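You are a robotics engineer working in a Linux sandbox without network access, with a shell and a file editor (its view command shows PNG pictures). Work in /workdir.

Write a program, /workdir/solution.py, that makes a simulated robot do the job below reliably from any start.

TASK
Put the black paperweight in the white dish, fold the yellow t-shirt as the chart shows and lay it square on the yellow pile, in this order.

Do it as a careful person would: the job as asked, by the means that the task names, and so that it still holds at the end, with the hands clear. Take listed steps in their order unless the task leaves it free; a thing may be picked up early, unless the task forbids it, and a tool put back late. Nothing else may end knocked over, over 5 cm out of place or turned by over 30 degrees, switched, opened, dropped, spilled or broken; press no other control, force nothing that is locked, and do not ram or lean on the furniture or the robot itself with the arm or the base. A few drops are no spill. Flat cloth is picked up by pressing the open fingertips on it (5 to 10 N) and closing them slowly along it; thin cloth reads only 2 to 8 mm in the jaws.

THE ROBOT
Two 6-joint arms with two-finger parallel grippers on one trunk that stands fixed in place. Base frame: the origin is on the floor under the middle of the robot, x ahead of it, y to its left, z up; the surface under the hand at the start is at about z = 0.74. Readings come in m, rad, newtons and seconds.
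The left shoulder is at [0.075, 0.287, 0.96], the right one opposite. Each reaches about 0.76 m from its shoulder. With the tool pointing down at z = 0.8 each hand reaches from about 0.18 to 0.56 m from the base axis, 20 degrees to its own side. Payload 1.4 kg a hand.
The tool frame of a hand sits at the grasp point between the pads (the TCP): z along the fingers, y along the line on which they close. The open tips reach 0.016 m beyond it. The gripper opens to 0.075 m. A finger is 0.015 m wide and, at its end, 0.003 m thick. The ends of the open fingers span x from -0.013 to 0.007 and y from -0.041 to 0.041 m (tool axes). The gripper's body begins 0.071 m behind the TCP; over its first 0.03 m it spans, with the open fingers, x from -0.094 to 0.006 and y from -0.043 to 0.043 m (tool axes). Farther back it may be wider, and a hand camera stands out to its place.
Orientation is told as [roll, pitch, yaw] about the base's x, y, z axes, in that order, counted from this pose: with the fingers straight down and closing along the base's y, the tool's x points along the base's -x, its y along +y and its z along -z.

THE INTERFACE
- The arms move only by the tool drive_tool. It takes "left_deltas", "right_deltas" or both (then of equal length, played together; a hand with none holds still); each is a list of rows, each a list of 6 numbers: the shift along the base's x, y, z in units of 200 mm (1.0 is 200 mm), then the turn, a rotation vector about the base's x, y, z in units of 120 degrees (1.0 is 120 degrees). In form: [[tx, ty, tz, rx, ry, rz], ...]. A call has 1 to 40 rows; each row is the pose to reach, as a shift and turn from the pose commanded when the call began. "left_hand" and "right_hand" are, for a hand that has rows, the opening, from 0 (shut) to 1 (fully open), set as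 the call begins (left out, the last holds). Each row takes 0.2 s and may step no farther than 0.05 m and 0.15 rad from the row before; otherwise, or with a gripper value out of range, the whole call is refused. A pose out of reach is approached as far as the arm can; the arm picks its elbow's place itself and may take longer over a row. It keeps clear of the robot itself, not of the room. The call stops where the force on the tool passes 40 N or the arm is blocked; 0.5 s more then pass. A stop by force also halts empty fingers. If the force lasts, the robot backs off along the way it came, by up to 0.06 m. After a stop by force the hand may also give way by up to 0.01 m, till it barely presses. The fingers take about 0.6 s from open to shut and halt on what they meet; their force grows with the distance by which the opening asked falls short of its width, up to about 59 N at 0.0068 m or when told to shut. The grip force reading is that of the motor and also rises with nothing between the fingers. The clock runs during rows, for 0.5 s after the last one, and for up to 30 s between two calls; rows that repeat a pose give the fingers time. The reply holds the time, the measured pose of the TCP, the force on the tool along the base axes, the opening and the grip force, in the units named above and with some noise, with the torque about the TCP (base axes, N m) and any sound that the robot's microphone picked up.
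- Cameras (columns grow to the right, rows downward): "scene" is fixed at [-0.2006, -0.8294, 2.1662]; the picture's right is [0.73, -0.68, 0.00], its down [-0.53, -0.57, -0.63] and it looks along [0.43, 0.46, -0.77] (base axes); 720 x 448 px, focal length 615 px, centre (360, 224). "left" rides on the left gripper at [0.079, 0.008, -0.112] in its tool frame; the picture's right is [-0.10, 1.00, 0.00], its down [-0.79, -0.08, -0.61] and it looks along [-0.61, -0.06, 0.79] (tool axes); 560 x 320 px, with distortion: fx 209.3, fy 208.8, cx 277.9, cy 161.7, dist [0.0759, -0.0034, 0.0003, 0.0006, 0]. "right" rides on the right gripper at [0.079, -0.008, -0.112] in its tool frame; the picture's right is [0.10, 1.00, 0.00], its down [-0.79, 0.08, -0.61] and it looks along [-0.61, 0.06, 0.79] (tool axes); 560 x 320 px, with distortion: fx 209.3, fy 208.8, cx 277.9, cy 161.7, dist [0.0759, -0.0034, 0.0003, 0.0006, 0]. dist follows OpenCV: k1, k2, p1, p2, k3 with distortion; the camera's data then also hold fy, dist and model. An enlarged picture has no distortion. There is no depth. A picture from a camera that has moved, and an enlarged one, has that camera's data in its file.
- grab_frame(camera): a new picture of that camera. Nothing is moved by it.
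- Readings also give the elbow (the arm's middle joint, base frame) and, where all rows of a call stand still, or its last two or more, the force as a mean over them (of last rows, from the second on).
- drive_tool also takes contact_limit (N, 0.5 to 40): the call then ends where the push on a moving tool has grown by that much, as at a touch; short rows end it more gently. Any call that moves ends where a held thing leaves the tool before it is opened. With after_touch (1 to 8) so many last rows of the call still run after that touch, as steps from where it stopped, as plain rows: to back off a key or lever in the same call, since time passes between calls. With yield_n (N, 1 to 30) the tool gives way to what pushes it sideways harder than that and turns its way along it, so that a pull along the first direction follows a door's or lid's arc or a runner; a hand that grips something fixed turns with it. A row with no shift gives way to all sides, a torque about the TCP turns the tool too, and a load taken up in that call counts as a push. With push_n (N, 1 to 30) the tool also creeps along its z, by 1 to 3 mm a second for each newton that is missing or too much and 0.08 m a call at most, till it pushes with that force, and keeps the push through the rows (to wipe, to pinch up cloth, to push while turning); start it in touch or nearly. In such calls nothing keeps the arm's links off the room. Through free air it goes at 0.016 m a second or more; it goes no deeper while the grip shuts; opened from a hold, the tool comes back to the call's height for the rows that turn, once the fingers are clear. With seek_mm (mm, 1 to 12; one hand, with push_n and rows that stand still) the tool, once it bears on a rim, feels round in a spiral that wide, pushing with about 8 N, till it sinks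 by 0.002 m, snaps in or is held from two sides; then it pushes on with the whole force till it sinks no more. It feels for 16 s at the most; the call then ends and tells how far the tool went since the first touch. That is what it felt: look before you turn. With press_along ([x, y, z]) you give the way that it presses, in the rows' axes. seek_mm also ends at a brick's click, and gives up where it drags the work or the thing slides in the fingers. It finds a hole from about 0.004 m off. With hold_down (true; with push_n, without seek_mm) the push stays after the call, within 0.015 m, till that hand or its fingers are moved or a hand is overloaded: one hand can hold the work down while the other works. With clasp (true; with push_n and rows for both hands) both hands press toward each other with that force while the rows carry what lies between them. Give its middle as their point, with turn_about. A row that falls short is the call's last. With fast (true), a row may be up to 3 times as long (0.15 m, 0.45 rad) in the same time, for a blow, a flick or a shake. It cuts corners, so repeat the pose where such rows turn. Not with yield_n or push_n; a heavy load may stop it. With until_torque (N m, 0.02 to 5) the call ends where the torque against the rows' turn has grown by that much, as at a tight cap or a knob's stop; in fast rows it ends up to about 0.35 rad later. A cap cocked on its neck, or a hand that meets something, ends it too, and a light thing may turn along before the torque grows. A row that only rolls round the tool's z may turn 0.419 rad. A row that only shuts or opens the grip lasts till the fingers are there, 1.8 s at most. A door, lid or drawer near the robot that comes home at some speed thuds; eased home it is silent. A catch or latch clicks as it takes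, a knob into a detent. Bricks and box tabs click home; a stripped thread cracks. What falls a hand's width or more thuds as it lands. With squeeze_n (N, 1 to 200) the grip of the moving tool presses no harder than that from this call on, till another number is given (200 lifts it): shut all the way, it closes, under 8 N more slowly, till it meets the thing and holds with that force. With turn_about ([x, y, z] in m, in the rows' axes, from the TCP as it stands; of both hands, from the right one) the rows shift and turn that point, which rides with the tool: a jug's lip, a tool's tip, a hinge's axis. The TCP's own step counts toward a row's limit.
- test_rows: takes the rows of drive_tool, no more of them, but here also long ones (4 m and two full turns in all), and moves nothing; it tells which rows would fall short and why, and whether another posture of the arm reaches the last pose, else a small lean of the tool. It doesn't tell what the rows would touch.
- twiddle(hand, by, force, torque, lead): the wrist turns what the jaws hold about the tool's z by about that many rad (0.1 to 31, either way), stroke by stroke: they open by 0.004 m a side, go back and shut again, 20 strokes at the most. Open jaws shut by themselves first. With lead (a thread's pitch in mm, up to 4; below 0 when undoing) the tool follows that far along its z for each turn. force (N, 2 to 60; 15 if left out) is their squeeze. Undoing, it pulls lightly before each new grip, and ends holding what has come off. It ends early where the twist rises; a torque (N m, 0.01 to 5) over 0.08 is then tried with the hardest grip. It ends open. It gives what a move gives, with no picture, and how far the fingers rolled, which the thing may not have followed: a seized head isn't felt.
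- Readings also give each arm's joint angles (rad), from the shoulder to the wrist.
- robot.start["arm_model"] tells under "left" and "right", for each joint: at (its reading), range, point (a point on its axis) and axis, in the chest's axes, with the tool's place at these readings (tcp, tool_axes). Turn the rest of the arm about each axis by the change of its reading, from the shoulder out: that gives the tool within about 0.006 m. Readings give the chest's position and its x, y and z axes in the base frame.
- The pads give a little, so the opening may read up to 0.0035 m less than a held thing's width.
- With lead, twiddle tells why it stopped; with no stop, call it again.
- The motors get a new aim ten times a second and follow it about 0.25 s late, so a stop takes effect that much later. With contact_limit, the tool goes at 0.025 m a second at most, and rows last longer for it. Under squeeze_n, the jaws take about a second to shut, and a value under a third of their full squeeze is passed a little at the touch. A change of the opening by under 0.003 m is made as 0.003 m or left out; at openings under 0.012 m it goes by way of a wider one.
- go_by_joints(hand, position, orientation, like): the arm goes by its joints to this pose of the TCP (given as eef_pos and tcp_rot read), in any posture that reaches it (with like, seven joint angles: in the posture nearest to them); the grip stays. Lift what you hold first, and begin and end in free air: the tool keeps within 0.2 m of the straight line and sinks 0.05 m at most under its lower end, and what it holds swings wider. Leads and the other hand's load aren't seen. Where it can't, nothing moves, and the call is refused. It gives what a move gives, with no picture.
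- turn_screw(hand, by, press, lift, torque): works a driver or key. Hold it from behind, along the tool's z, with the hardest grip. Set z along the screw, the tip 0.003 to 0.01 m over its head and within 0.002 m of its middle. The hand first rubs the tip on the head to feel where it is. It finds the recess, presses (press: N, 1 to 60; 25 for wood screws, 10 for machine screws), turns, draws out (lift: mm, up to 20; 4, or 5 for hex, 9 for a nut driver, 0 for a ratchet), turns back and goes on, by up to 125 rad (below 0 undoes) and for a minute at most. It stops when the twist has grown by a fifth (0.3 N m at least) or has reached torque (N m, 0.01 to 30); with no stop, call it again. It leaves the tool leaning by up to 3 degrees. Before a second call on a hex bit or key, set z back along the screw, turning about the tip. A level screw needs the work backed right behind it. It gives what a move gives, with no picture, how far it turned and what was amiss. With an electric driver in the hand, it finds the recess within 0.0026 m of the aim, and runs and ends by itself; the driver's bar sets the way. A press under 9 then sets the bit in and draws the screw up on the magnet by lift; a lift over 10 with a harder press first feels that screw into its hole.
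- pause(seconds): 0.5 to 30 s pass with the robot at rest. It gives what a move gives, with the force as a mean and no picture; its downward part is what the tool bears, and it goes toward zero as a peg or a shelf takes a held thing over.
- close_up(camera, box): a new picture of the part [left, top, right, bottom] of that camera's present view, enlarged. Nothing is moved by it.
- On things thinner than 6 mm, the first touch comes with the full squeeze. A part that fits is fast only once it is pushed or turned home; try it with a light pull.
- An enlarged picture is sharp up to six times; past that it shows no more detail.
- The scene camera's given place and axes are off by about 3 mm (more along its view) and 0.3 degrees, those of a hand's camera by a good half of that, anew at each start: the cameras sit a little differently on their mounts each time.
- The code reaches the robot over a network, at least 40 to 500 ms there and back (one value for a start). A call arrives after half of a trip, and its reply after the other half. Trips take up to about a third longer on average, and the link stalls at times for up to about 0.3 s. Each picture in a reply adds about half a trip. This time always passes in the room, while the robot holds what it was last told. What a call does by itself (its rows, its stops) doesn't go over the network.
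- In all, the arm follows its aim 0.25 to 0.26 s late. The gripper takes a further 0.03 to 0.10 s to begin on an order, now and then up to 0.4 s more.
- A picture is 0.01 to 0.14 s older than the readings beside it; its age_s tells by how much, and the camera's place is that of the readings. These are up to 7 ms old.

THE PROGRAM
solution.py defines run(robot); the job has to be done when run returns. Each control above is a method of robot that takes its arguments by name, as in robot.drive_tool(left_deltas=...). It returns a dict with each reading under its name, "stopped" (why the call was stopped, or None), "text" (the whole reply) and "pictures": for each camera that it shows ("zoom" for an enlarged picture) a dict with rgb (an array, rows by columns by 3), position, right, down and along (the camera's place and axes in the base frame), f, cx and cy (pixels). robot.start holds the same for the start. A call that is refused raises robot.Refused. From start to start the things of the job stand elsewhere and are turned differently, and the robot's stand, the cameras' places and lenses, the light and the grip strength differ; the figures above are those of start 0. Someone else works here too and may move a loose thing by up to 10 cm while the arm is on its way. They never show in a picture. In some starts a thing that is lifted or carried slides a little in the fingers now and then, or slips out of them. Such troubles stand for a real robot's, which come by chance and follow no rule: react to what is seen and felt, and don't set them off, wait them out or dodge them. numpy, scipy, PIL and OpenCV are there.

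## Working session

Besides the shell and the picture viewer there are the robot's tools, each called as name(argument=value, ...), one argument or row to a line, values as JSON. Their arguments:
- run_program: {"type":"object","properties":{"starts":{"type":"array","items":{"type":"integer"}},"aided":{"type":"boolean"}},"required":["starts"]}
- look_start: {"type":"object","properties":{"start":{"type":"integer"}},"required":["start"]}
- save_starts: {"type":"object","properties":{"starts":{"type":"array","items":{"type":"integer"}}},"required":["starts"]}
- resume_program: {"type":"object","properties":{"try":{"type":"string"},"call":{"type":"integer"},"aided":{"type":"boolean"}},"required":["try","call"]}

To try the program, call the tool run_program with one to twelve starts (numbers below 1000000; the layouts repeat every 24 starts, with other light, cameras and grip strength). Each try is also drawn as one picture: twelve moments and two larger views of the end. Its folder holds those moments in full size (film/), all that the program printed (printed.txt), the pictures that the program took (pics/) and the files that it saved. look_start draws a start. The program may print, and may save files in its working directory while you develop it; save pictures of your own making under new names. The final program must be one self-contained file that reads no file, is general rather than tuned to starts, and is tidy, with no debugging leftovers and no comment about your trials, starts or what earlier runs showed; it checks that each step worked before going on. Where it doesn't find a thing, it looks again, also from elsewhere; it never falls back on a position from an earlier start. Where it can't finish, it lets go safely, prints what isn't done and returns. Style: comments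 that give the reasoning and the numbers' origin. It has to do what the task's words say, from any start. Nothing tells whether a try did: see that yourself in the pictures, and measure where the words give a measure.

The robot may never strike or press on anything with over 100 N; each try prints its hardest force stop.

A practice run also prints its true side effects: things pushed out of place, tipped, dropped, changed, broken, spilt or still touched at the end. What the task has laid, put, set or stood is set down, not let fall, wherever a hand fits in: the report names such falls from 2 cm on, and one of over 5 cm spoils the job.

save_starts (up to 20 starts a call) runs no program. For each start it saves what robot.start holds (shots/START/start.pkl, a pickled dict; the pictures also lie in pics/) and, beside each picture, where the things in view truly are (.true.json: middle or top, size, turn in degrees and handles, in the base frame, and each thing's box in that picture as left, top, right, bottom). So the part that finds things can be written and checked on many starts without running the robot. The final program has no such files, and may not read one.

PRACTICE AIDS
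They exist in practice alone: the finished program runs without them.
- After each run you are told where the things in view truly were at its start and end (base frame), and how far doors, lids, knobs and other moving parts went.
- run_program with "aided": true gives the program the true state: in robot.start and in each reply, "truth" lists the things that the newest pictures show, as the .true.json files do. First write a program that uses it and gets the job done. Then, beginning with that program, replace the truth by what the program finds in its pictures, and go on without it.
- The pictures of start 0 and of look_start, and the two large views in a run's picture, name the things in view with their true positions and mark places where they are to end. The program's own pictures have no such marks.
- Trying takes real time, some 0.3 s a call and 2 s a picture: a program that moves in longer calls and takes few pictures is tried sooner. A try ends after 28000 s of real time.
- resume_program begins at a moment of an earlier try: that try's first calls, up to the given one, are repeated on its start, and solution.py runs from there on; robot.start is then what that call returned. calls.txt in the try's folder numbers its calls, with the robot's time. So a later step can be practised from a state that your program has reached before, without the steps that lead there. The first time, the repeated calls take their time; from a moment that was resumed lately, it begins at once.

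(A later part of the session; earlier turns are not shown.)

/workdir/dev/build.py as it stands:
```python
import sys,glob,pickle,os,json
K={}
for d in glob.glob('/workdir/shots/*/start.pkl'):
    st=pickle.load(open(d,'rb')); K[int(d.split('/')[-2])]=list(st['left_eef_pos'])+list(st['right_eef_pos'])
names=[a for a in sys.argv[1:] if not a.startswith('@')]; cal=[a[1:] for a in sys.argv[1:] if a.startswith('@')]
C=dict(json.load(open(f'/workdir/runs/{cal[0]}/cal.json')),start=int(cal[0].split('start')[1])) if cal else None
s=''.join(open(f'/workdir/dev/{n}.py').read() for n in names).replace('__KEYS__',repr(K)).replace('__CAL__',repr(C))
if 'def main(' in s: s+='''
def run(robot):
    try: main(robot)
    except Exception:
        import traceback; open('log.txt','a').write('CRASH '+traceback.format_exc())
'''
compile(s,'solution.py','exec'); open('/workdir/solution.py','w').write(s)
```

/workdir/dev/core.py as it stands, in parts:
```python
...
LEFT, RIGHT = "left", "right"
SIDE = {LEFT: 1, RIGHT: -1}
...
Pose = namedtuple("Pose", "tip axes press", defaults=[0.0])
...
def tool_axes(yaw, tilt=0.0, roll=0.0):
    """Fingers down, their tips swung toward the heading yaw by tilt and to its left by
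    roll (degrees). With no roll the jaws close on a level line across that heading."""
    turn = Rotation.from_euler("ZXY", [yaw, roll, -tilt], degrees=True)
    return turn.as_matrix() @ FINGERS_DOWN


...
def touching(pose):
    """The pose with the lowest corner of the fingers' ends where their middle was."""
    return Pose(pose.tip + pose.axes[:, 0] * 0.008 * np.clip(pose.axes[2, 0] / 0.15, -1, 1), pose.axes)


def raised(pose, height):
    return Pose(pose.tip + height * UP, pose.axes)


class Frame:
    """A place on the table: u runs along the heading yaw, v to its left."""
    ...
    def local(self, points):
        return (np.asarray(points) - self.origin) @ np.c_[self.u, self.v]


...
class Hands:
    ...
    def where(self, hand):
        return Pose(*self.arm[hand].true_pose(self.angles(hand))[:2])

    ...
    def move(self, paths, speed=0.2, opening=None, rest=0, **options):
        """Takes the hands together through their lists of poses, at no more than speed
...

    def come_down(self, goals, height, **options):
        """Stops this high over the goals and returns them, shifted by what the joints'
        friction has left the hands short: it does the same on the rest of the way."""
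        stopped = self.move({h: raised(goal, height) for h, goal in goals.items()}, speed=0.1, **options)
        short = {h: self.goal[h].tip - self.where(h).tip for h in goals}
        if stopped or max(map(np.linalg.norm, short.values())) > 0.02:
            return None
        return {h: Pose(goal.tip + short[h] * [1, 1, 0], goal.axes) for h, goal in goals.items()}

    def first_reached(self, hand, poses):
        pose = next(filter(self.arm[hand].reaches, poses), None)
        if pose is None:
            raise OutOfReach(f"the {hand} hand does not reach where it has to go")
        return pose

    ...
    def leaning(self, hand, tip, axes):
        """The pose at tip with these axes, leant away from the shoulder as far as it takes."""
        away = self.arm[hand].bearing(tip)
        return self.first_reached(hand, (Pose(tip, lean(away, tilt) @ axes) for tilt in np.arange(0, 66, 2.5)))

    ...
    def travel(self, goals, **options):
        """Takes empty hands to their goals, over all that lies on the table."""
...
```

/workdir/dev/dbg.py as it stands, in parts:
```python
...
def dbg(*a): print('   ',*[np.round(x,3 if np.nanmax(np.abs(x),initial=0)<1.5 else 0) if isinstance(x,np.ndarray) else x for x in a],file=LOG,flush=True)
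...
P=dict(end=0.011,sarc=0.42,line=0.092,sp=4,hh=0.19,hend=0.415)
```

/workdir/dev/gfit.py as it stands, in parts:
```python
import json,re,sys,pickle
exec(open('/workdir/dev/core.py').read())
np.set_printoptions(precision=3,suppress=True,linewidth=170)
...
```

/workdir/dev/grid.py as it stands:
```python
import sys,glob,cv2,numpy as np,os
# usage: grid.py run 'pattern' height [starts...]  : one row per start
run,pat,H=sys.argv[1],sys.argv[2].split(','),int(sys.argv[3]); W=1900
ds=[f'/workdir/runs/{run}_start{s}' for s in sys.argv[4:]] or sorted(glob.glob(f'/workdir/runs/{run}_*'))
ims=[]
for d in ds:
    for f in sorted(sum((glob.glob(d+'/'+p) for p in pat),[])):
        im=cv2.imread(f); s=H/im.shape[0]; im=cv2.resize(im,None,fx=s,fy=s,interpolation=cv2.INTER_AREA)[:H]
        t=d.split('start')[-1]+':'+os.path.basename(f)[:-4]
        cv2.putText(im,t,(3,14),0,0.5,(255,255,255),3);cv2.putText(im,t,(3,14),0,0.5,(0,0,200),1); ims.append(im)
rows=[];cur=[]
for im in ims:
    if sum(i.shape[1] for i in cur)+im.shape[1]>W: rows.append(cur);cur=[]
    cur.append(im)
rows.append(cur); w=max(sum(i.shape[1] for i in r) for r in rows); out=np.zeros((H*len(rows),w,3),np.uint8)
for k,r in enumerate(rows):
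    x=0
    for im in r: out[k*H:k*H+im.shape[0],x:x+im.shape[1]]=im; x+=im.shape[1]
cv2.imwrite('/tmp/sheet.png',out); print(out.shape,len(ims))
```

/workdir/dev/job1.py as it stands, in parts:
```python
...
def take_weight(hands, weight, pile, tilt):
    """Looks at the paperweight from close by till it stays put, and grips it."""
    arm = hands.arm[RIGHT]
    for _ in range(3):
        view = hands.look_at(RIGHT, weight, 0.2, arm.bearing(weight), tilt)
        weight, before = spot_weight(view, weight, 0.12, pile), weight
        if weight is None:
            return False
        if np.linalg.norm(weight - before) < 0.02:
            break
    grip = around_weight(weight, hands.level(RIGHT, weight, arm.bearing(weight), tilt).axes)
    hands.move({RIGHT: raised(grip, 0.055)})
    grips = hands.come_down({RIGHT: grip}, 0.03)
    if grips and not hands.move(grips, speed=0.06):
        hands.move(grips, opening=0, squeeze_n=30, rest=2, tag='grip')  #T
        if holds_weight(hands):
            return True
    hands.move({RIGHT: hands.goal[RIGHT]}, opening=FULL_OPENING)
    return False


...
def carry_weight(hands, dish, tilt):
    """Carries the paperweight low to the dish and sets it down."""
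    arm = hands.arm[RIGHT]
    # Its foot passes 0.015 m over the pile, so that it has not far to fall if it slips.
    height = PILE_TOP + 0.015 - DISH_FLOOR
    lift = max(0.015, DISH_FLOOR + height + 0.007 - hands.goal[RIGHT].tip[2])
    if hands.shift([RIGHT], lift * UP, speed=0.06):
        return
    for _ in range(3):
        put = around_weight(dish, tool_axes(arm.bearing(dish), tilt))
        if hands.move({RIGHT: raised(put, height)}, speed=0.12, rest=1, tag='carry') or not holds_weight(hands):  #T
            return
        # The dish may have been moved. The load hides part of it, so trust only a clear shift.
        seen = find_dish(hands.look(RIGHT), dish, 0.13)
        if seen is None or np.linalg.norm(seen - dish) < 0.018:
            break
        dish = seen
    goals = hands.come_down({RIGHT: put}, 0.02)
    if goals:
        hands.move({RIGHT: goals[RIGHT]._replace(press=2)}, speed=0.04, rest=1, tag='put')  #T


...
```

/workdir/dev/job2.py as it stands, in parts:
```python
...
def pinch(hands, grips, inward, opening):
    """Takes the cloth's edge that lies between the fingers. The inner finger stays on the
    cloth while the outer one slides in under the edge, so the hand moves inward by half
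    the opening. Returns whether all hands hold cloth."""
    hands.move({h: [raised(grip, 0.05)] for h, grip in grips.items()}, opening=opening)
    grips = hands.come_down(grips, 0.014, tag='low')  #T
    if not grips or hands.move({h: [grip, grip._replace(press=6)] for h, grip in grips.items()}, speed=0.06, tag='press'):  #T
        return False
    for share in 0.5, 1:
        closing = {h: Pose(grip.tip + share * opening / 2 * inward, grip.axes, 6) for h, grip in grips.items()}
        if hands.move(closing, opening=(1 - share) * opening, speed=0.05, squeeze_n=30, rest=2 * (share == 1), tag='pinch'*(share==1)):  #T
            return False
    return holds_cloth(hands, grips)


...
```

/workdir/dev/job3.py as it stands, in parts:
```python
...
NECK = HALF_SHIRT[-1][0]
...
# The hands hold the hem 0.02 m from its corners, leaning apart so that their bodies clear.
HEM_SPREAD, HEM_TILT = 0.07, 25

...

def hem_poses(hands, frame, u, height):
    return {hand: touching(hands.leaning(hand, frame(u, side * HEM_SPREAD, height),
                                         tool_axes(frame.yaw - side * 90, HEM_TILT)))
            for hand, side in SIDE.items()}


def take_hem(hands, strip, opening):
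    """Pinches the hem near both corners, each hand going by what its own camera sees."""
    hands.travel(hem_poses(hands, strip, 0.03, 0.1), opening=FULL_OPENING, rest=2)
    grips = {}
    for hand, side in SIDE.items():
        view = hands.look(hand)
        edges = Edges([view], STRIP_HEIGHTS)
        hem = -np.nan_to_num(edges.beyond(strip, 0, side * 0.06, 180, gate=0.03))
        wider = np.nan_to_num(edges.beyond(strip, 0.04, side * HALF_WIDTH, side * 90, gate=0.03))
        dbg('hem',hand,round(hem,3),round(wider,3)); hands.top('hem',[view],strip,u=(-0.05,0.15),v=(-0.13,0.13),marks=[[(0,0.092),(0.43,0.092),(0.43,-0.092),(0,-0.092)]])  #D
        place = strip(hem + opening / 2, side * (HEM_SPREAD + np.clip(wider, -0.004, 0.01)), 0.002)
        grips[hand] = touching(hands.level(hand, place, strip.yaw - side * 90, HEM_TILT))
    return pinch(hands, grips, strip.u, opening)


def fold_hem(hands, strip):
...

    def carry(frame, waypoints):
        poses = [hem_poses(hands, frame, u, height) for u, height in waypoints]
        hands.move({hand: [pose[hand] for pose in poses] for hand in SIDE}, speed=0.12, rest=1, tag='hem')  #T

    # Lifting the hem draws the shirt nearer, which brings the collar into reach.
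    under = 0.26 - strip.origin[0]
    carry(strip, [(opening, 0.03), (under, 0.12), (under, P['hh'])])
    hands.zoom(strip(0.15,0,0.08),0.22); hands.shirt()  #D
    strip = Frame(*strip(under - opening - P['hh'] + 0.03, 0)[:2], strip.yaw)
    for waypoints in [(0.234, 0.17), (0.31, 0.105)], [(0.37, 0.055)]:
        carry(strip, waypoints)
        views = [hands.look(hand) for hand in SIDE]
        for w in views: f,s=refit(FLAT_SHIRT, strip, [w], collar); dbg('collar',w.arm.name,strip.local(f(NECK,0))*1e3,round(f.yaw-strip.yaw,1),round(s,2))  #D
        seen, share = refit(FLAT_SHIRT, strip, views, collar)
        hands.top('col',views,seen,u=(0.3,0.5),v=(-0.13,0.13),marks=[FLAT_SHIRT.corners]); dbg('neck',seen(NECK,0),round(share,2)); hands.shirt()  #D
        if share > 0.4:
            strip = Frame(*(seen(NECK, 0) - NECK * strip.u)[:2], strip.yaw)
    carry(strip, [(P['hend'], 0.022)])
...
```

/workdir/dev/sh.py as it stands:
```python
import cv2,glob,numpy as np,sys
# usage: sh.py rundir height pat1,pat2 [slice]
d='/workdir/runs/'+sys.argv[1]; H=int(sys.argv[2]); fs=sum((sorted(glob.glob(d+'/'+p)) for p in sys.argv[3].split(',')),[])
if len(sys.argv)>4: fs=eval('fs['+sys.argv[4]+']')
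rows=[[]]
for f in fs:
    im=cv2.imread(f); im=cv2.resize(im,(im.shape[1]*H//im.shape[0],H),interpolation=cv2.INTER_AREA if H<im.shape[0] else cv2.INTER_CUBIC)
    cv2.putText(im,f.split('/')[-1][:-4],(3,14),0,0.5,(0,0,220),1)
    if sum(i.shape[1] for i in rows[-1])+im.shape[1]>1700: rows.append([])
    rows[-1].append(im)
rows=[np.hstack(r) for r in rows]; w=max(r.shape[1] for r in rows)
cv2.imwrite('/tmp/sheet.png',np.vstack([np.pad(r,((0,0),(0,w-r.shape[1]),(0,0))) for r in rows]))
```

View /tmp/sheet.png

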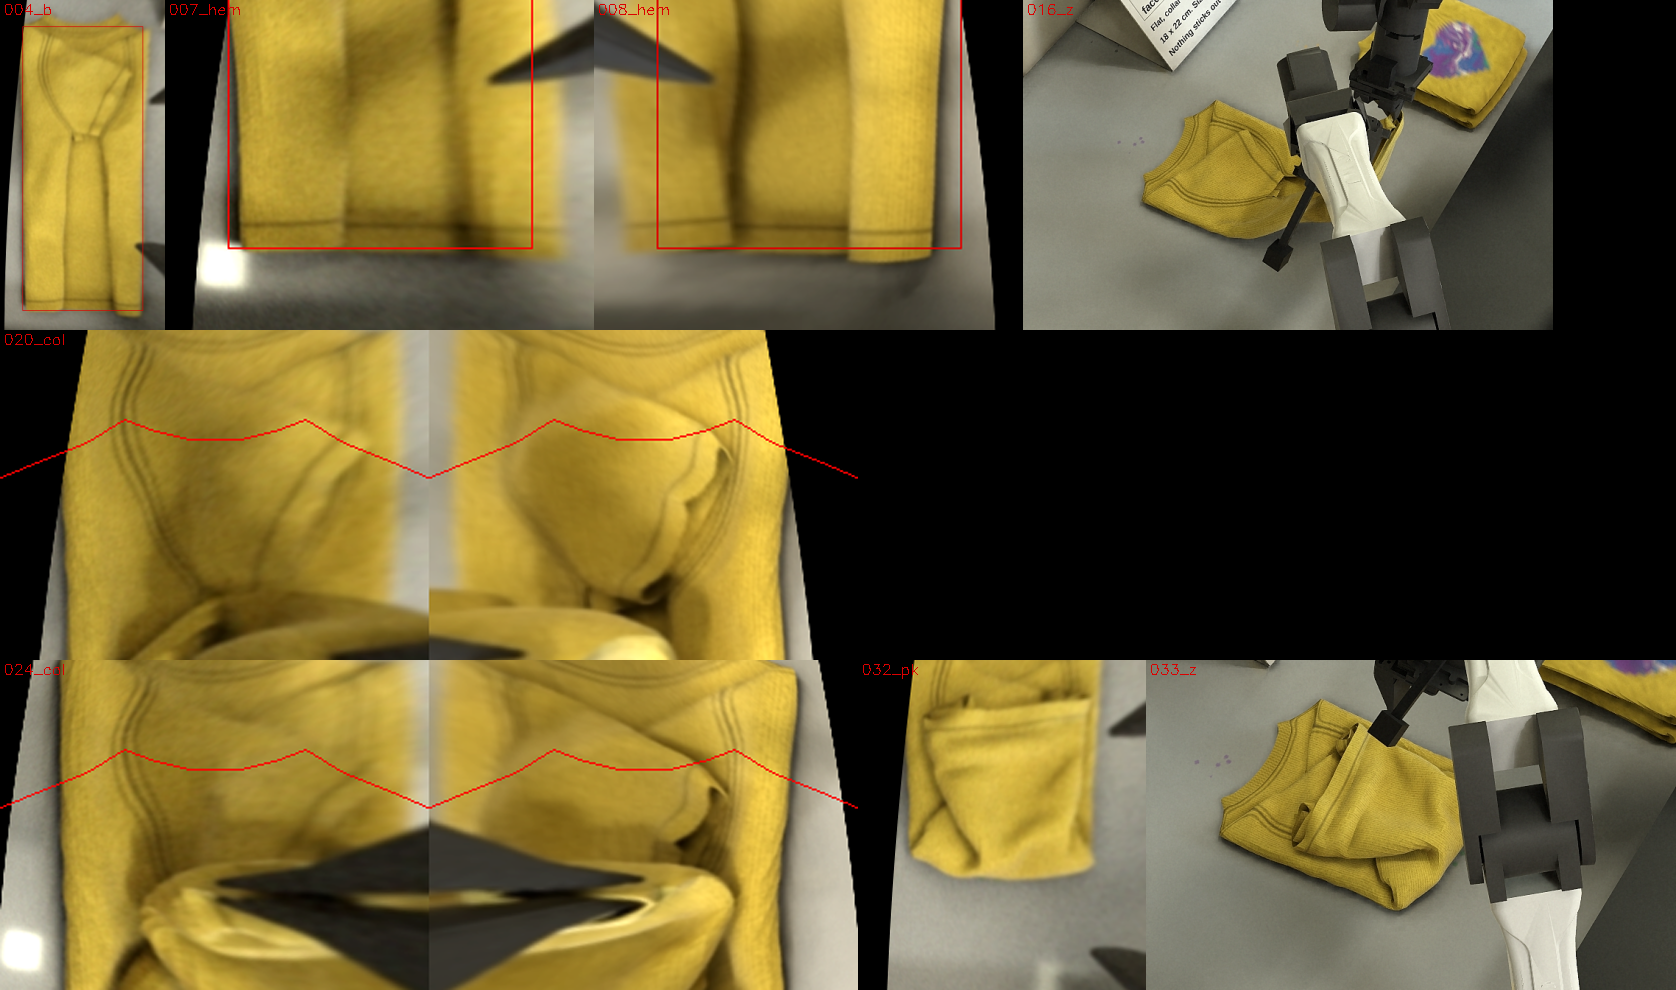

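```bash
cd /workdir; python3 - <<'EOF'
s=open('/workdir/dev/core.py').read()
a=s.index('    def come_down('); b=s.index('    def first_reached')
s=s[:a]+'''    def come_down(self, goals, height, **options):
        """Goes down to this height over the goals and returns them, shifted by what the
        joints' friction left the hands short on the way: it does the same further down."""
        stopped = self.move({h: [raised(goal, height + more) for more in (0.03, 0.01)] for h, goal in goals.items()},
                            speed=0.1, **options)
        short = {h: self.goal[h].tip - self.where(h).tip for h in goals}
        if stopped or max(map(np.linalg.norm, short.values())) > 0.02:
            return None
        goals = {h: Pose(goal.tip + short[h] * [1, 1, 0], goal.axes) for h, goal in goals.items()}
        return None if self.move({h: raised(goal, height) for h, goal in goals.items()}, speed=0.1) else goals

'''+s[b:]
open('/workdir/dev/core.py','w').write(s)
s=open('/workdir/dev/job1.py').read()
s=s.replace('''    hands.move({RIGHT: raised(grip, 0.055)})
    grips = hands.come_down({RIGHT: grip}, 0.03)''','''    grips = hands.come_down({RIGHT: grip}, 0.025)''')
s=s.replace("goals = hands.come_down({RIGHT: put}, 0.02)","goals = hands.come_down({RIGHT: put}, 0.018)")
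open('/workdir/dev/job1.py','w').write(s)
s=open('/workdir/dev/job2.py').read()
s=s.replace('''    hands.move({h: [raised(grip, 0.05)] for h, grip in grips.items()}, opening=opening)
    grips = hands.come_down(grips, 0.014, tag='low')  #T''','''    grips = hands.come_down(grips, 0.018, opening=opening, tag='low')  #T''')
open('/workdir/dev/job2.py','w').write(s)
s=open('/workdir/dev/job3.py').read()
s=s.replace('''def hem_poses(hands, frame, u, height):
    return {hand: touching(hands.leaning(hand, frame(u, side * HEM_SPREAD, height),
                                         tool_axes(frame.yaw - side * 90, HEM_TILT)))
            for hand, side in SIDE.items()}
''','''def hem_poses(hands, frame, u, height, spread):
    return {hand: hands.leaning(hand, frame(u, spread[hand], height), tool_axes(frame.yaw - side * 90, HEM_TILT))
            for hand, side in SIDE.items()}
''')
s=s.replace("hands.travel(hem_poses(hands, strip, 0.03, 0.1),","hands.travel(hem_poses(hands, strip, 0.03, 0.1, {h: side * HEM_SPREAD for h, side in SIDE.items()}),")
s=s.replace('''    def carry(frame, waypoints):
        poses = [hem_poses(hands, frame, u, height) for u, height in waypoints]''','''    spread = {hand: strip.local(hands.where(hand).tip)[1] for hand in SIDE}
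    dbg('spread',spread)  #D

    def carry(frame, waypoints):
        poses = [hem_poses(hands, frame, u, height, spread) for u, height in waypoints]''')
s=s.replace("strip = Frame(*strip(under - opening - P['hh'] + 0.03, 0)[:2], strip.yaw)","strip = Frame(*strip(under + 0.312 - NECK, 0)[:2], strip.yaw)")
s=s.replace("[(0.234, 0.17), (0.31, 0.105)]","[(0.22, 0.17), (0.31, 0.105)]")
s=s.replace("HEM_SPREAD, HEM_TILT = 0.07, 25","HEM_SPREAD, HEM_TILT = 0.075, 22.5")
open('/workdir/dev/job3.py','w').write(s)
EOF
python3 dev/build.py core see dbg job1 job2 job3 e23 @034_start7
```

```text
(no output)
```

resume_program(
  try="034_start7",
  call=68,
  aided=true,
)

```text
start 7: the program ran to its end; ended at 167 s after 31 calls; force stops 0; side effects: none; picture: runs/035_start7/film.png
truly, at the start (base frame, m): black paperweight middle [0.301, -0.292, 0.794], turned -91.0 degrees; tee dish top [0.532, -0.391, 0.744], turned -77.0 degrees; yellow t-shirt middle [0.406, 0.029, 0.742], its own corners (two of the hem, then the upper outer ends) [[0.179, -0.143, 0.742], [0.17, 0.189, 0.742], [0.514, 0.284, 0.743], [0.527, -0.22, 0.743]], the middle of its top edge [0.609, 0.034, 0.742], 100% lying open; folded yellow t-shirt middle [0.319, -0.296, 0.771], turned -90.0 degrees; folded yellow t-shirt middle [0.317, -0.293, 0.75], turned -93.0 degrees; white dish middle [0.532, -0.391, 0.748], turned -77.0 degrees
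truly, at the end (base frame, m): black paperweight middle [0.524, -0.39, 0.756], turned -104.0 degrees; tee dish top [0.532, -0.391, 0.744], turned -77.0 degrees; yellow t-shirt middle [0.497, 0.027, 0.753], its own corners (two of the hem, then the upper outer ends) [[0.579, -0.001, 0.771], [0.562, 0.09, 0.762], [0.541, -0.027, 0.749], [0.524, 0.067, 0.751]], the middle of its top edge [0.606, 0.038, 0.742], 27% lying open; folded yellow t-shirt middle [0.319, -0.296, 0.771], turned -90.0 degrees; folded yellow t-shirt middle [0.317, -0.293, 0.75], turned -93.0 degrees; white dish middle [0.532, -0.391, 0.748], turned -77.0 degrees
```

```bash
cd /workdir; cat runs/035_start7/log.txt; python3 dev/sh.py 035_start7 300 '0*col.png,*pk.png,*_z.png'
```

```text
    TS neck [0.653 0.04  0.742] own [[0.23, -0.054], [0.229, 0.06], [0.58, -0.023], [0.572, 0.068]] top 0.767
MARK strip call 1
    hem left -0.001 -0.005
    hem right -0.0 -0.016
[5] low    t=138 w=25 l [0.233 0.073 0.77 ] e=[-1  5 -3] 1d F=[1 0 2] o=32.0 | r [ 0.245 -0.06   0.77 ] e=[ 0 -2 -3] 1d F=[ 0 -1  1] o=31.6
[7] press  t=140 w=56 l [0.235 0.067 0.748] e=[0 3 3] 1d F=[-2  1 15] o=32.0 | r [ 0.244 -0.059  0.748] e=[-1 -3  3] 1d F=[-1 -2 15] o=31.6
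[9] pinch  t=143 w=89 l [0.25  0.063 0.748] e=[-1 -2  3] 1d F=[-3  2 13] o=3.9 | r [ 0.257 -0.056  0.748] e=[-5 -1  3] 1d F=[-4 -3 13] o=2.7
    spread {'left': np.float64(0.056513029304350273), 'right': np.float64(-0.06264110234334666)}
[10] hem    t=146 w=112 l [0.257 0.062 0.932] e=[ 2 -2  2] 1d F=[-1  0 -2] o=3.5 | r [ 0.266 -0.058  0.932] e=[ 1 -2  2] 1d F=[-1  0 -2] o=2.7
    TS neck [0.571 0.033 0.742] own [[0.256, -0.046], [0.255, 0.062], [0.498, -0.03], [0.489, 0.061]] top 0.948
[14] hem    t=150 w=145 l [0.442 0.079 0.845] e=[-1  1  0] 0d F=[-4  1  0] o=3.5 | r [ 0.448 -0.042  0.844] e=[-4 -1 -1] 1d F=[-4 -2 -1] o=2.7
    collar left [437.   2.] -1.7 1.0
    collar right [436.   4.] -1.0 1.0
    neck [0.574 0.034 0.74 ] 1.0
    TS neck [0.571 0.033 0.742] own [[0.438, -0.031], [0.44, 0.077], [0.498, -0.03], [0.49, 0.061]] top 0.861
[18] hem    t=153 w=169 l [0.503 0.087 0.795] e=[-2  1  0] 0d F=[-5  0 -1] o=3.5 | r [ 0.513 -0.034  0.794] e=[-2  0 -1] 0d F=[-5 -2  0] o=2.7
    collar left [438.  -1.] -1.7 1.0
    collar right [438.   3.] -0.9 1.0
    neck [0.577 0.036 0.74 ] 1.0
    TS neck [0.576 0.034 0.742] own [[0.504, -0.024], [0.501, 0.084], [0.508, -0.031], [0.495, 0.063]] top 0.812
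[22] hem    t=155 w=194 l [0.553 0.088 0.765] e=[-1 -3  3] 0d F=[-6  3  2] o=3.5 | r [ 0.561 -0.026  0.768] e=[-2  2  6] 0d F=[-6 -3  2] o=3.1
    TS neck [0.606 0.038 0.742] own [[0.579, -0.001], [0.562, 0.09], [0.541, -0.027], [0.524, 0.067]] top 0.785
MARK pack call 28
```

View /tmp/sheet.png

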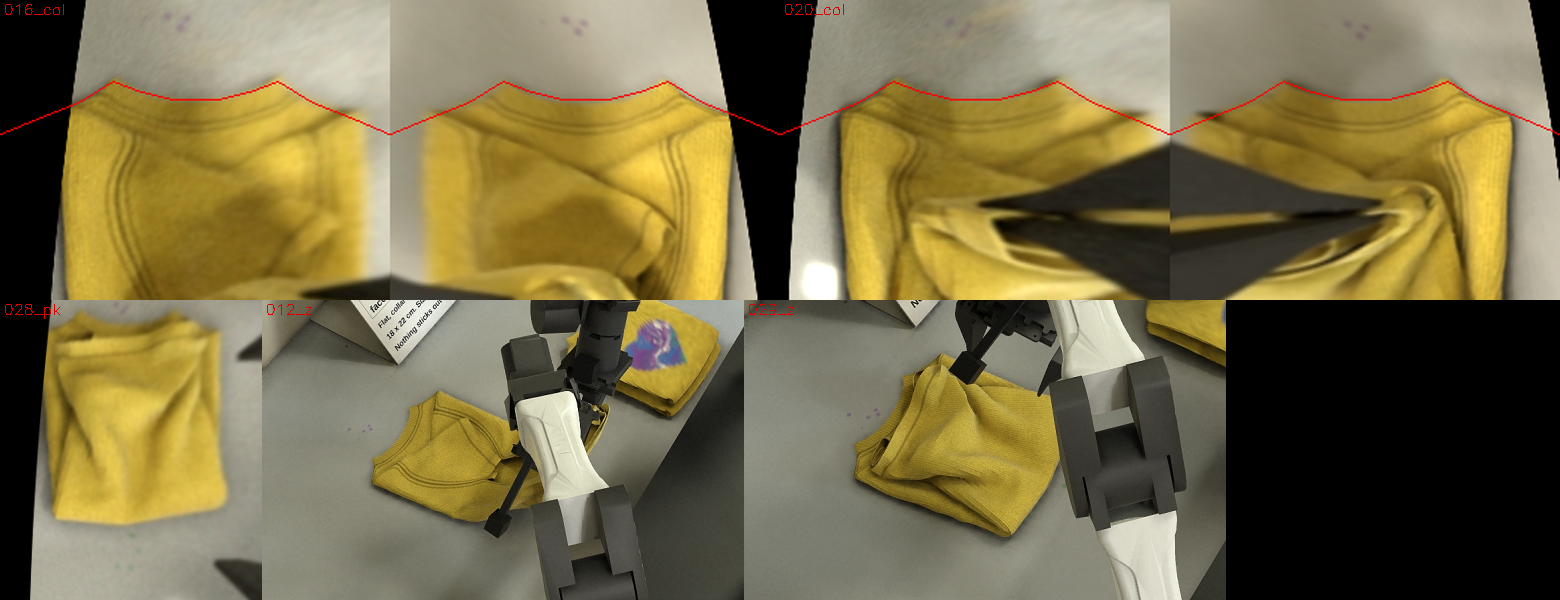

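```bash
cd /workdir; grep -l "lifted" runs/*/log.txt runs/*/printed.txt 2>/dev/null | head -20; grep -l "turned" runs/*/log.txt | head; cat runs/035_start7/calls.txt | tail -12 | cut -c1-200
```

```text
runs/017_start24/log.txt
runs/019_start24/log.txt
runs/012_start3/log.txt
runs/017_start24/log.txt
runs/019_start24/log.txt
runs/020_start24/log.txt
runs/021_start24/log.txt
88 152.6 s drive_tool
89 152.8 s grab_frame
90 153.2 s grab_frame
91 153.5 s grab_frame
92 155.2 s drive_tool
93 156.6 s drive_tool
94 157.9 s drive_tool
95 158.1 s grab_frame
96 163.4 s drive_tool
97 165.9 s drive_tool
98 166.1 s grab_frame
99 166.4 s close_up
```

```bash
cd /workdir; grep -v "^ *$" runs/019_start24/log.txt | cut -c1-260 | head -30; python3 dev/sh.py 019_start24 300 '0*.png'
```

```text
strip [0.2725 0.149  0.74  ] -0.9698480056278 0.4135592460579258
[5] hover    t=123 w=9 l [0.287 0.198 0.816] e=[-3  0 -2] 1d F=[1 1 2] o=40.1 | r [0.285 0.098 0.816] e=[-2 -3 -1] 1d F=[-2 -2  1] o=32.3
[6] low      t=124 w=14 l [0.278 0.199 0.757] e=[-11   2  -2] 2d F=[1 1 2] o=32.3 | r [0.283 0.094 0.755] e=[-5 -7 -5] 2d F=[0 1 1] o=32.3
[7] press    t=126 w=26 l [0.284 0.199 0.748] e=[-6  2  0] 1d F=[ 0  1 12] o=32.0 | r [0.287 0.099 0.749] e=[-1 -1  2] 0d F=[ 1 -1 10] o=32.3
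[9] pinch    t=129 w=50 l [0.298 0.198 0.748] e=[-7  1  0] 2d F=[-2  1 12] o=3.1 | r [0.296 0.104 0.749] e=[-8  4  2] 2d F=[-3 -3  8] o=2.7
[10] lifted   t=132 w=68 l [0.241 0.088 0.954] e=[ 5 -4  4] 2d F=[ 0  0 -2] o=2.7 | r [ 0.267 -0.011  0.951] e=[3 3 1] 1d F=[ 0  1 -1] o=2.7
neck [0.525 0.113 0.742]
[14] mid      t=135 w=87 l [0.381 0.133 0.861] e=[-4  1 -4] 1d F=[-3  0  0] o=2.7 | r [0.412 0.026 0.862] e=[-2  0 -3] 1d F=[-4 -2 -1] o=2.7
[16] end      t=138 w=104 l [0.472 0.157 0.766] e=[-5  0 -2] 0d F=[-3  0  0] o=2.7 | r [0.501 0.053 0.768] e=[-5  2  0] 1d F=[-7 -2  0] o=2.7
{'own_corners': [[0.535, 0.093, 0.757], [0.505, 0.129, 0.749], [0.476, 0.033, 0.754], [0.453, 0.133, 0.747]], 'neck': [0.536, 0.116, 0.742], 'top_z': 0.785, 'corners': [[0.365, -0.024, 0.761], [0.557, 0.037, 0.742], [0.503, 0.197, 0.75], [0.31, 0.131, 0.762]]}
{'name': 'folded yellow t-shirt', 'centre': [0.388, -0.254, 0.771], 'size': [0.189, 0.229, 0.021], 'yaw': -93.0, 'tilt': 0, 'foot_top_z': [0.761, 0.782]}
reach True 27.5
[22] hover    t=146 w=126 r [0.504 0.107 0.783] e=[-16 -13 -31] 5d F=[-2 -3 -1] o=39.8
[24] low      t=148 w=137 r [0.52 0.12 0.76] e=[0 0 4] 0d F=[0 0 2] o=39.8
[25] press    t=149 w=144 r [0.519 0.122 0.754] e=[-1  2 10] 1d F=[ 0  0 12] o=39.4
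[27] pinch    t=152 w=162 r [0.507 0.117 0.746] e=[6 2 2] 2d F=[3 4 6] o=0.0
[28] hang     t=156 w=174 r [0.374 0.025 0.991] e=[-1  4  1] 1d F=[2 3 1] o=0.0
[32] turned   t=167 w=188 r [ 0.287 -0.249  1.009] e=[-1  0  2] 1d F=[2 1 1] o=0.0
[36] mid      t=173 w=195 r [ 0.363 -0.252  0.898] e=[-5  1 -4] 1d F=[-1  1 -1] o=0.0
[39] end      t=176 w=200 r [ 0.47  -0.26   0.801] e=[-3 -1 -3] 1d F=[-4  1  0] o=0.0
{'own_corners': [[0.532, 0.085, 0.749], [0.504, 0.117, 0.747], [0.471, 0.025, 0.754], [0.453, 0.128, 0.747]], 'neck': [0.534, 0.105, 0.742], 'top_z': 0.784, 'corners': [[0.356, -0.025, 0.761], [0.553, 0.027, 0.743], [0.508, 0.187, 0.75], [0.31, 0.133, 0.762]]}
```

View /tmp/sheet.png

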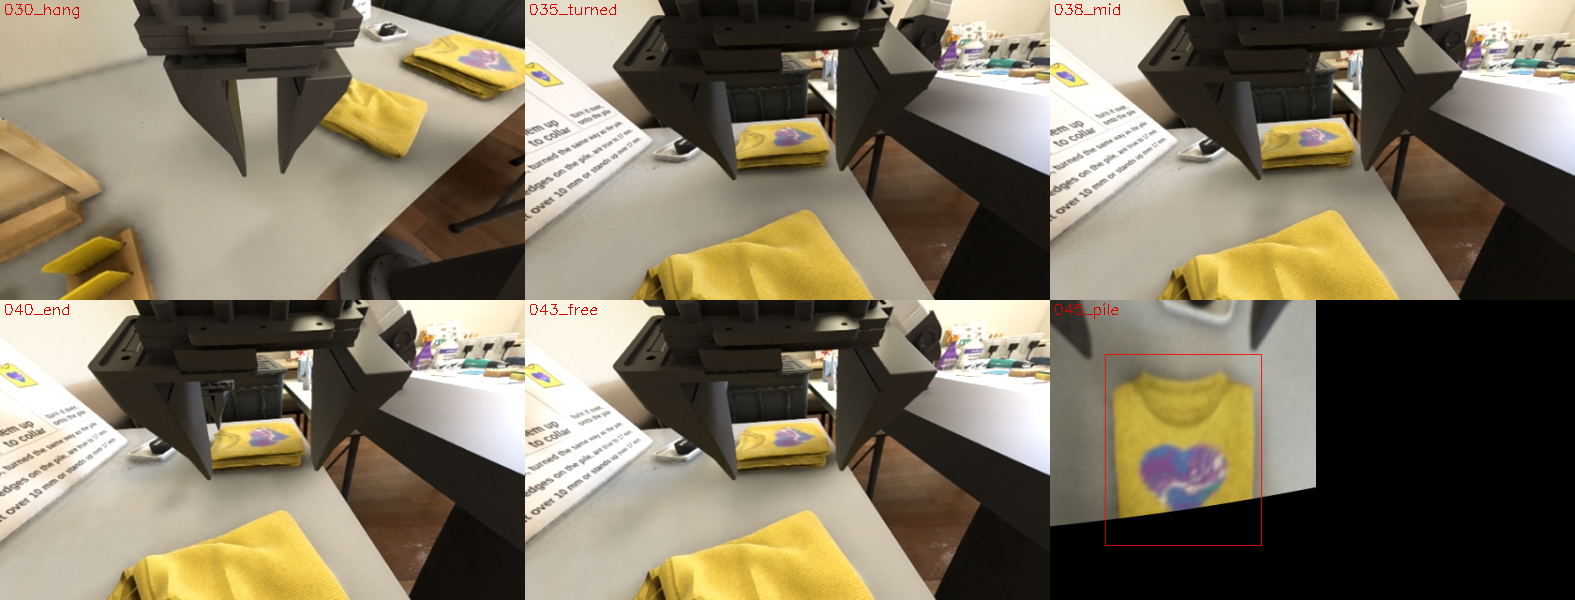

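```bash
cd /workdir; for r in 020 021 022 023; do echo == $r; grep -h "top_z\|^F " runs/${r}_*/log.txt | grep -v folded | cut -c1-330; done; cat dev/e17.py dev/e18.py dev/e19.py | head -40; python3 dev/grid.py 021 '*pile.png,*_z.png' 300 24
```

```text
== 020
F [0.3375 0.0535 0.74  ] 18.25617942015774 Q [ 0.388 -0.254  0.74 ] -3.0
{'own_corners': [[0.427, -0.227, 0.783], [0.409, -0.294, 0.792], [0.384, -0.183, 0.807], [0.437, -0.269, 0.8]], 'neck': [0.489, -0.252, 0.783], 'top_z': 0.846, 'corners': [[0.273, -0.332, 0.807], [0.495, -0.317, 0.803], [0.491, -0.165, 0.786], [0.276, -0.185, 0.816]]}
== 021
F [0.3375 0.0535 0.74  ] 18.25617942015774 Q [ 0.388 -0.254  0.74 ] -3.0
{'own_corners': [[0.456, -0.232, 0.792], [0.434, -0.293, 0.794], [0.395, -0.183, 0.795], [0.42, -0.285, 0.81]], 'neck': [0.48, -0.266, 0.783], 'top_z': 0.833, 'corners': [[0.258, -0.323, 0.804], [0.478, -0.331, 0.785], [0.491, -0.178, 0.79], [0.282, -0.169, 0.82]]}
== 022
{'own_corners': [[0.456, -0.232, 0.791], [0.434, -0.294, 0.794], [0.395, -0.183, 0.795], [0.419, -0.287, 0.809]], 'neck': [0.479, -0.266, 0.783], 'top_z': 0.822, 'corners': [[0.258, -0.331, 0.791], [0.476, -0.335, 0.787], [0.49, -0.177, 0.791], [0.277, -0.163, 0.802]]}
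== 023
{'own_corners': [[0.263, -0.037, 0.747], [0.199, 0.289, 0.742], [0.546, 0.382, 0.742], [0.554, 0.188, 0.753]], 'neck': [0.631, 0.129, 0.742], 'top_z': 0.776, 'corners': [[0.263, -0.037, 0.747], [0.645, 0.075, 0.742], [0.536, 0.389, 0.742], [0.199, 0.289, 0.742]]}
{'own_corners': [[0.256, -0.027, 0.742], [0.233, 0.237, 0.75], [0.541, 0.057, 0.759], [0.545, 0.178, 0.755]], 'neck': [0.622, 0.118, 0.742], 'top_z': 0.774, 'corners': [[0.608, 0.028, 0.744], [0.623, 0.204, 0.751], [0.24, 0.26, 0.752], [0.256, -0.027, 0.742]]}
{'own_corners': [[0.296, -0.008, 0.742], [0.193, 0.296, 0.742], [0.529, 0.394, 0.742], [0.525, 0.22, 0.748]], 'neck': [0.618, 0.153, 0.742], 'top_z': 0.778, 'corners': [[0.296, -0.008, 0.742], [0.637, 0.101, 0.742], [0.519, 0.401, 0.742], [0.193, 0.296, 0.742]]}
{'own_corners': [[0.279, 0.002, 0.742], [0.319, 0.295, 0.742], [0.563, 0.058, 0.753], [0.549, 0.171, 0.766]], 'neck': [0.628, 0.135, 0.742], 'top_z': 0.779, 'corners': [[0.279, 0.002, 0.742], [0.623, 0.054, 0.745], [0.627, 0.214, 0.746], [0.319, 0.295, 0.742]]}
{'own_corners': [[0.254, 0.0, 0.742], [0.184, 0.32, 0.742], [0.534, 0.4, 0.742], [0.564, 0.21, 0.75]], 'neck': [0.612, 0.147, 0.742], 'top_z': 0.774, 'corners': [[0.254, 0.0, 0.742], [0.597, 0.048, 0.747], [0.524, 0.408, 0.743], [0.184, 0.32, 0.742]]}
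{'own_corners': [[0.246, 0.021, 0.743], [0.253, 0.285, 0.756], [0.565, 0.103, 0.767], [0.563, 0.209, 0.752]], 'neck': [0.613, 0.149, 0.742], 'top_z': 0.776, 'corners': [[0.597, 0.049, 0.746], [0.61, 0.24, 0.742], [0.263, 0.306, 0.745], [0.246, 0.021, 0.743]]}
{'own_corners': [[0.207, 0.082, 0.746], [0.196, 0.302, 0.742], [0.543, 0.389, 0.742], [0.526, 0.223, 0.746]], 'neck': [0.629, 0.144, 0.742], 'top_z': 0.766, 'corners': [[0.2, 0.057, 0.751], [0.627, 0.068, 0.75], [0.543, 0.389, 0.742], [0.196, 0.302, 0.742]]}
{'own_corners': [[0.214, 0.1, 0.746], [0.292, 0.301, 0.751], [0.54, 0.062, 0.759], [0.529, 0.19, 0.761]], 'neck': [0.627, 0.143, 0.742], 'top_z': 0.782, 'corners': [[0.622, 0.064, 0.748], [0.644, 0.197, 0.742], [0.292, 0.301, 0.751], [0.203, 0.074, 0.748]]}
{'own_corners': [[0.259, -0.009, 0.742], [0.185, 0.313, 0.742], [0.537, 0.396, 0.742], [0.558, 0.211, 0.75]], 'neck': [0.61, 0.144, 0.742], 'top_z': 0.777, 'corners': [[0.259, -0.009, 0.742], [0.624, 0.09, 0.742], [0.527, 0.404, 0.743], [0.185, 0.313, 0.742]]}
{'own_corners': [[0.251, 0.006, 0.742], [0.25, 0.283, 0.755], [0.556, 0.09, 0.761], [0.56, 0.203, 0.751]], 'neck': [0.606, 0.134, 0.742], 'top_z': 0.779, 'corners': [[0.59, 0.045, 0.743], [0.608, 0.232, 0.749], [0.258, 0.305, 0.749], [0.251, 0.006, 0.742]]}
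{'own_corners': [[0.297, -0.007, 0.743], [0.215, 0.315, 0.742], [0.564, 0.413, 0.742], [0.587, 0.218, 0.756]], 'neck': [0.646, 0.159, 0.742], 'top_z': 0.777, 'corners': [[0.297, -0.007, 0.743], [0.66, 0.105, 0.742], [0.554, 0.421, 0.743], [0.215, 0.315, 0.742]]}
{'own_corners': [[0.284, 0.016, 0.742], [0.327, 0.334, 0.742], [0.594, 0.084, 0.758], [0.59, 0.183, 0.755]], 'neck': [0.638, 0.145, 0.742], 'top_z': 0.779, 'corners': [[0.284, 0.016, 0.742], [0.618, 0.049, 0.748], [0.642, 0.236, 0.745], [0.327, 0.334, 0.742]]}
{'own_corners': [[0.304, 0.015, 0.742], [0.216, 0.328, 0.742], [0.566, 0.413, 0.742], [0.606, 0.227, 0.753]], 'neck': [0.643, 0.165, 0.742], 'top_z': 0.775, 'corners': [[0.304, 0.015, 0.742], [0.659, 0.111, 0.742], [0.557, 0.421, 0.743], [0.216, 0.328, 0.742]]}
{'own_corners': [[0.288, 0.043, 0.743], [0.344, 0.352, 0.742], [0.621, 0.101, 0.762], [0.611, 0.226, 0.751]], 'neck': [0.647, 0.166, 0.742], 'top_z': 0.776, 'corners': [[0.288, 0.043, 0.743], [0.635, 0.066, 0.745], [0.642, 0.255, 0.741], [0.344, 0.352, 0.742]]}
{'own_corners': [[0.304, -0.002, 0.742], [0.215, 0.305, 0.742], [0.549, 0.411, 0.742], [0.587, 0.226, 0.751]], 'neck': [0.645, 0.173, 0.742], 'top_z': 0.771, 'corners': [[0.304, -0.002, 0.742], [0.645, 0.075, 0.746], [0.539, 0.418, 0.742], [0.215, 0.305, 0.742]]}
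{'own_corners': [[0.294, 0.005, 0.742], [0.317, 0.31, 0.744], [0.604, 0.083, 0.765], [0.591, 0.205, 0.753]], 'neck': [0.646, 0.15, 0.742], 'top_z': 0.779, 'corners': [[0.633, 0.051, 0.747], [0.646, 0.23, 0.743], [0.317, 0.31, 0.744], [0.267, 0.044, 0.745]]}
{'own_corners': [[0.274, -0.029, 0.742], [0.196, 0.291, 0.742], [0.544, 0.385, 0.742], [0.559, 0.199, 0.753]], 'neck': [0.631, 0.138, 0.742], 'top_z': 0.776, 'corners': [[0.274, -0.029, 0.742], [0.647, 0.084, 0.742], [0.534, 0.393, 0.743], [0.196, 0.291, 0.742]]}
{'own_corners': [[0.261, -0.018, 0.742], [0.281, 0.291, 0.744], [0.565, 0.063, 0.759], [0.564, 0.169, 0.753]], 'neck': [0.626, 0.102, 0.742], 'top_z': 0.779, 'corners': [[0.607, 0.013, 0.742], [0.632, 0.193, 0.744], [0.281, 0.291, 0.744], [0.261, -0.018, 0.742]]}
{'own_corners': [[0.34, -0.003, 0.742], [0.216, 0.297, 0.742], [0.551, 0.409, 0.742], [0.55, 0.237, 0.747]], 'neck': [0.648, 0.169, 0.742], 'top_z': 0.778, 'corners': [[0.34, -0.003, 0.742], [0.669, 0.118, 0.742], [0.54, 0.416, 0.742], [0.216, 0.297, 0.742]]}
{'own_corners': [[0.319, 0.014, 0.742], [0.352, 0.321, 0.742], [0.562, 0.072, 0.755], [0.574, 0.191, 0.759]], 'neck': [0.654, 0.125, 0.742], 'top_z': 0.791, 'corners': [[0.642, 0.045, 0.742], [0.658, 0.212, 0.749], [0.352, 0.321, 0.742], [0.319, 0.014, 0.742]]}

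def run(robot):
    b=Dbg(robot); b.pics=False
    P=dict(op=0.03,along=0.035,inside=0.016,slack=0.005,arc=0.9,sarc=0.9,on=0.035,end=0.0,u=0.025,xmin=0.19,fold=0.09,bump=0.0,F=0,hold=1,lean=30,mode=held)
    two=dict(mode=both,xmin=0.235)
    P.update({24:two,3:dict(two,end=0.01),6:dict(two,lean=15),9:dict(two,along=0.05),1:dict(two,u=0.06),5:dict(two,along=0.02),
      27:dict(bump=0.015),30:dict(end=0.015,bump=0.015),33:dict(end=0.01,F=0.01,along=0.05,bump=0.015),0:dict(end=0.025,F=0.015,bump=0.015),29:dict(hold=0,end=0.015,F=-0.01),34:dict(hold=0,end=0.02,along=0.06)}.get(b.start,{}))
    S=survey(b); S=b.true_shirt()
    P['mode'](b,S,-1,P); strip_view(b,S,'b'); state(b)

def run(robot):
    b=Dbg(robot); b.pics=False
    P=dict(op=0.03,along=0.035,inside=0.016,slack=0.005,arc=0.9,sarc=0.9,on=0.035,end=0.015,u=0.025,xmin=0.19,fold=0.091,cfold=0.096,bump=0.0,F=0,follow=1)
    P.update({24:dict(F=0.01),3:dict(F=0.01,end=0.025),6:dict(F=-0.01),9:dict(end=0.005),1:{},5:dict(bump=0.02),
      27:dict(along=0.02),30:dict(F=0.01,cfold=0.102),33:dict(sarc=0.7),4:{},29:dict(F=-0.01,end=0.0),2:{}}.get(b.start,{}))
    S=survey(b); S=b.true_shirt(); b.move({RIGHT:b.reachable(RIGHT,vec(0.3,-0.42,0.95),-20)},speed=0.3)
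    for sg in (-1,1): S=fold_side(b,S,sg,P)

def run(robot):
    b=Dbg(robot); b.pics=False
    P=dict(op=0.03,along=0.035,inside=0.016,slack=0.005,sarc=0.7,on=0.035,end=0.015,fold=0.091,speed=0.12)
    P.update({24:{},3:dict(sarc=0.5),6:dict(sarc=0.3),9:dict(sarc=0.5,end=0.005),1:dict(sarc=0.7,end=0.005),5:dict(sarc=0.5,along=0.02),
      27:dict(sarc=0.7,along=0.02),30:dict(sarc=0.5,end=0.025),33:dict(sarc=0.3,end=0.005),4:dict(sarc=0.15,end=0.01),29:dict(sarc=0.5,speed=0.06),2:dict(sarc=0.5,speed=0.22)}.get(b.start,{}))
    S=survey(b); S=b.true_shirt(); b.move({RIGHT:b.reachable(RIGHT,vec(0.3,-0.42,0.95),-20)},speed=0.3)
    for sg in (-1,1): S=sleeve_only(b,S,sg,P)
(300, 267, 3) 1
```

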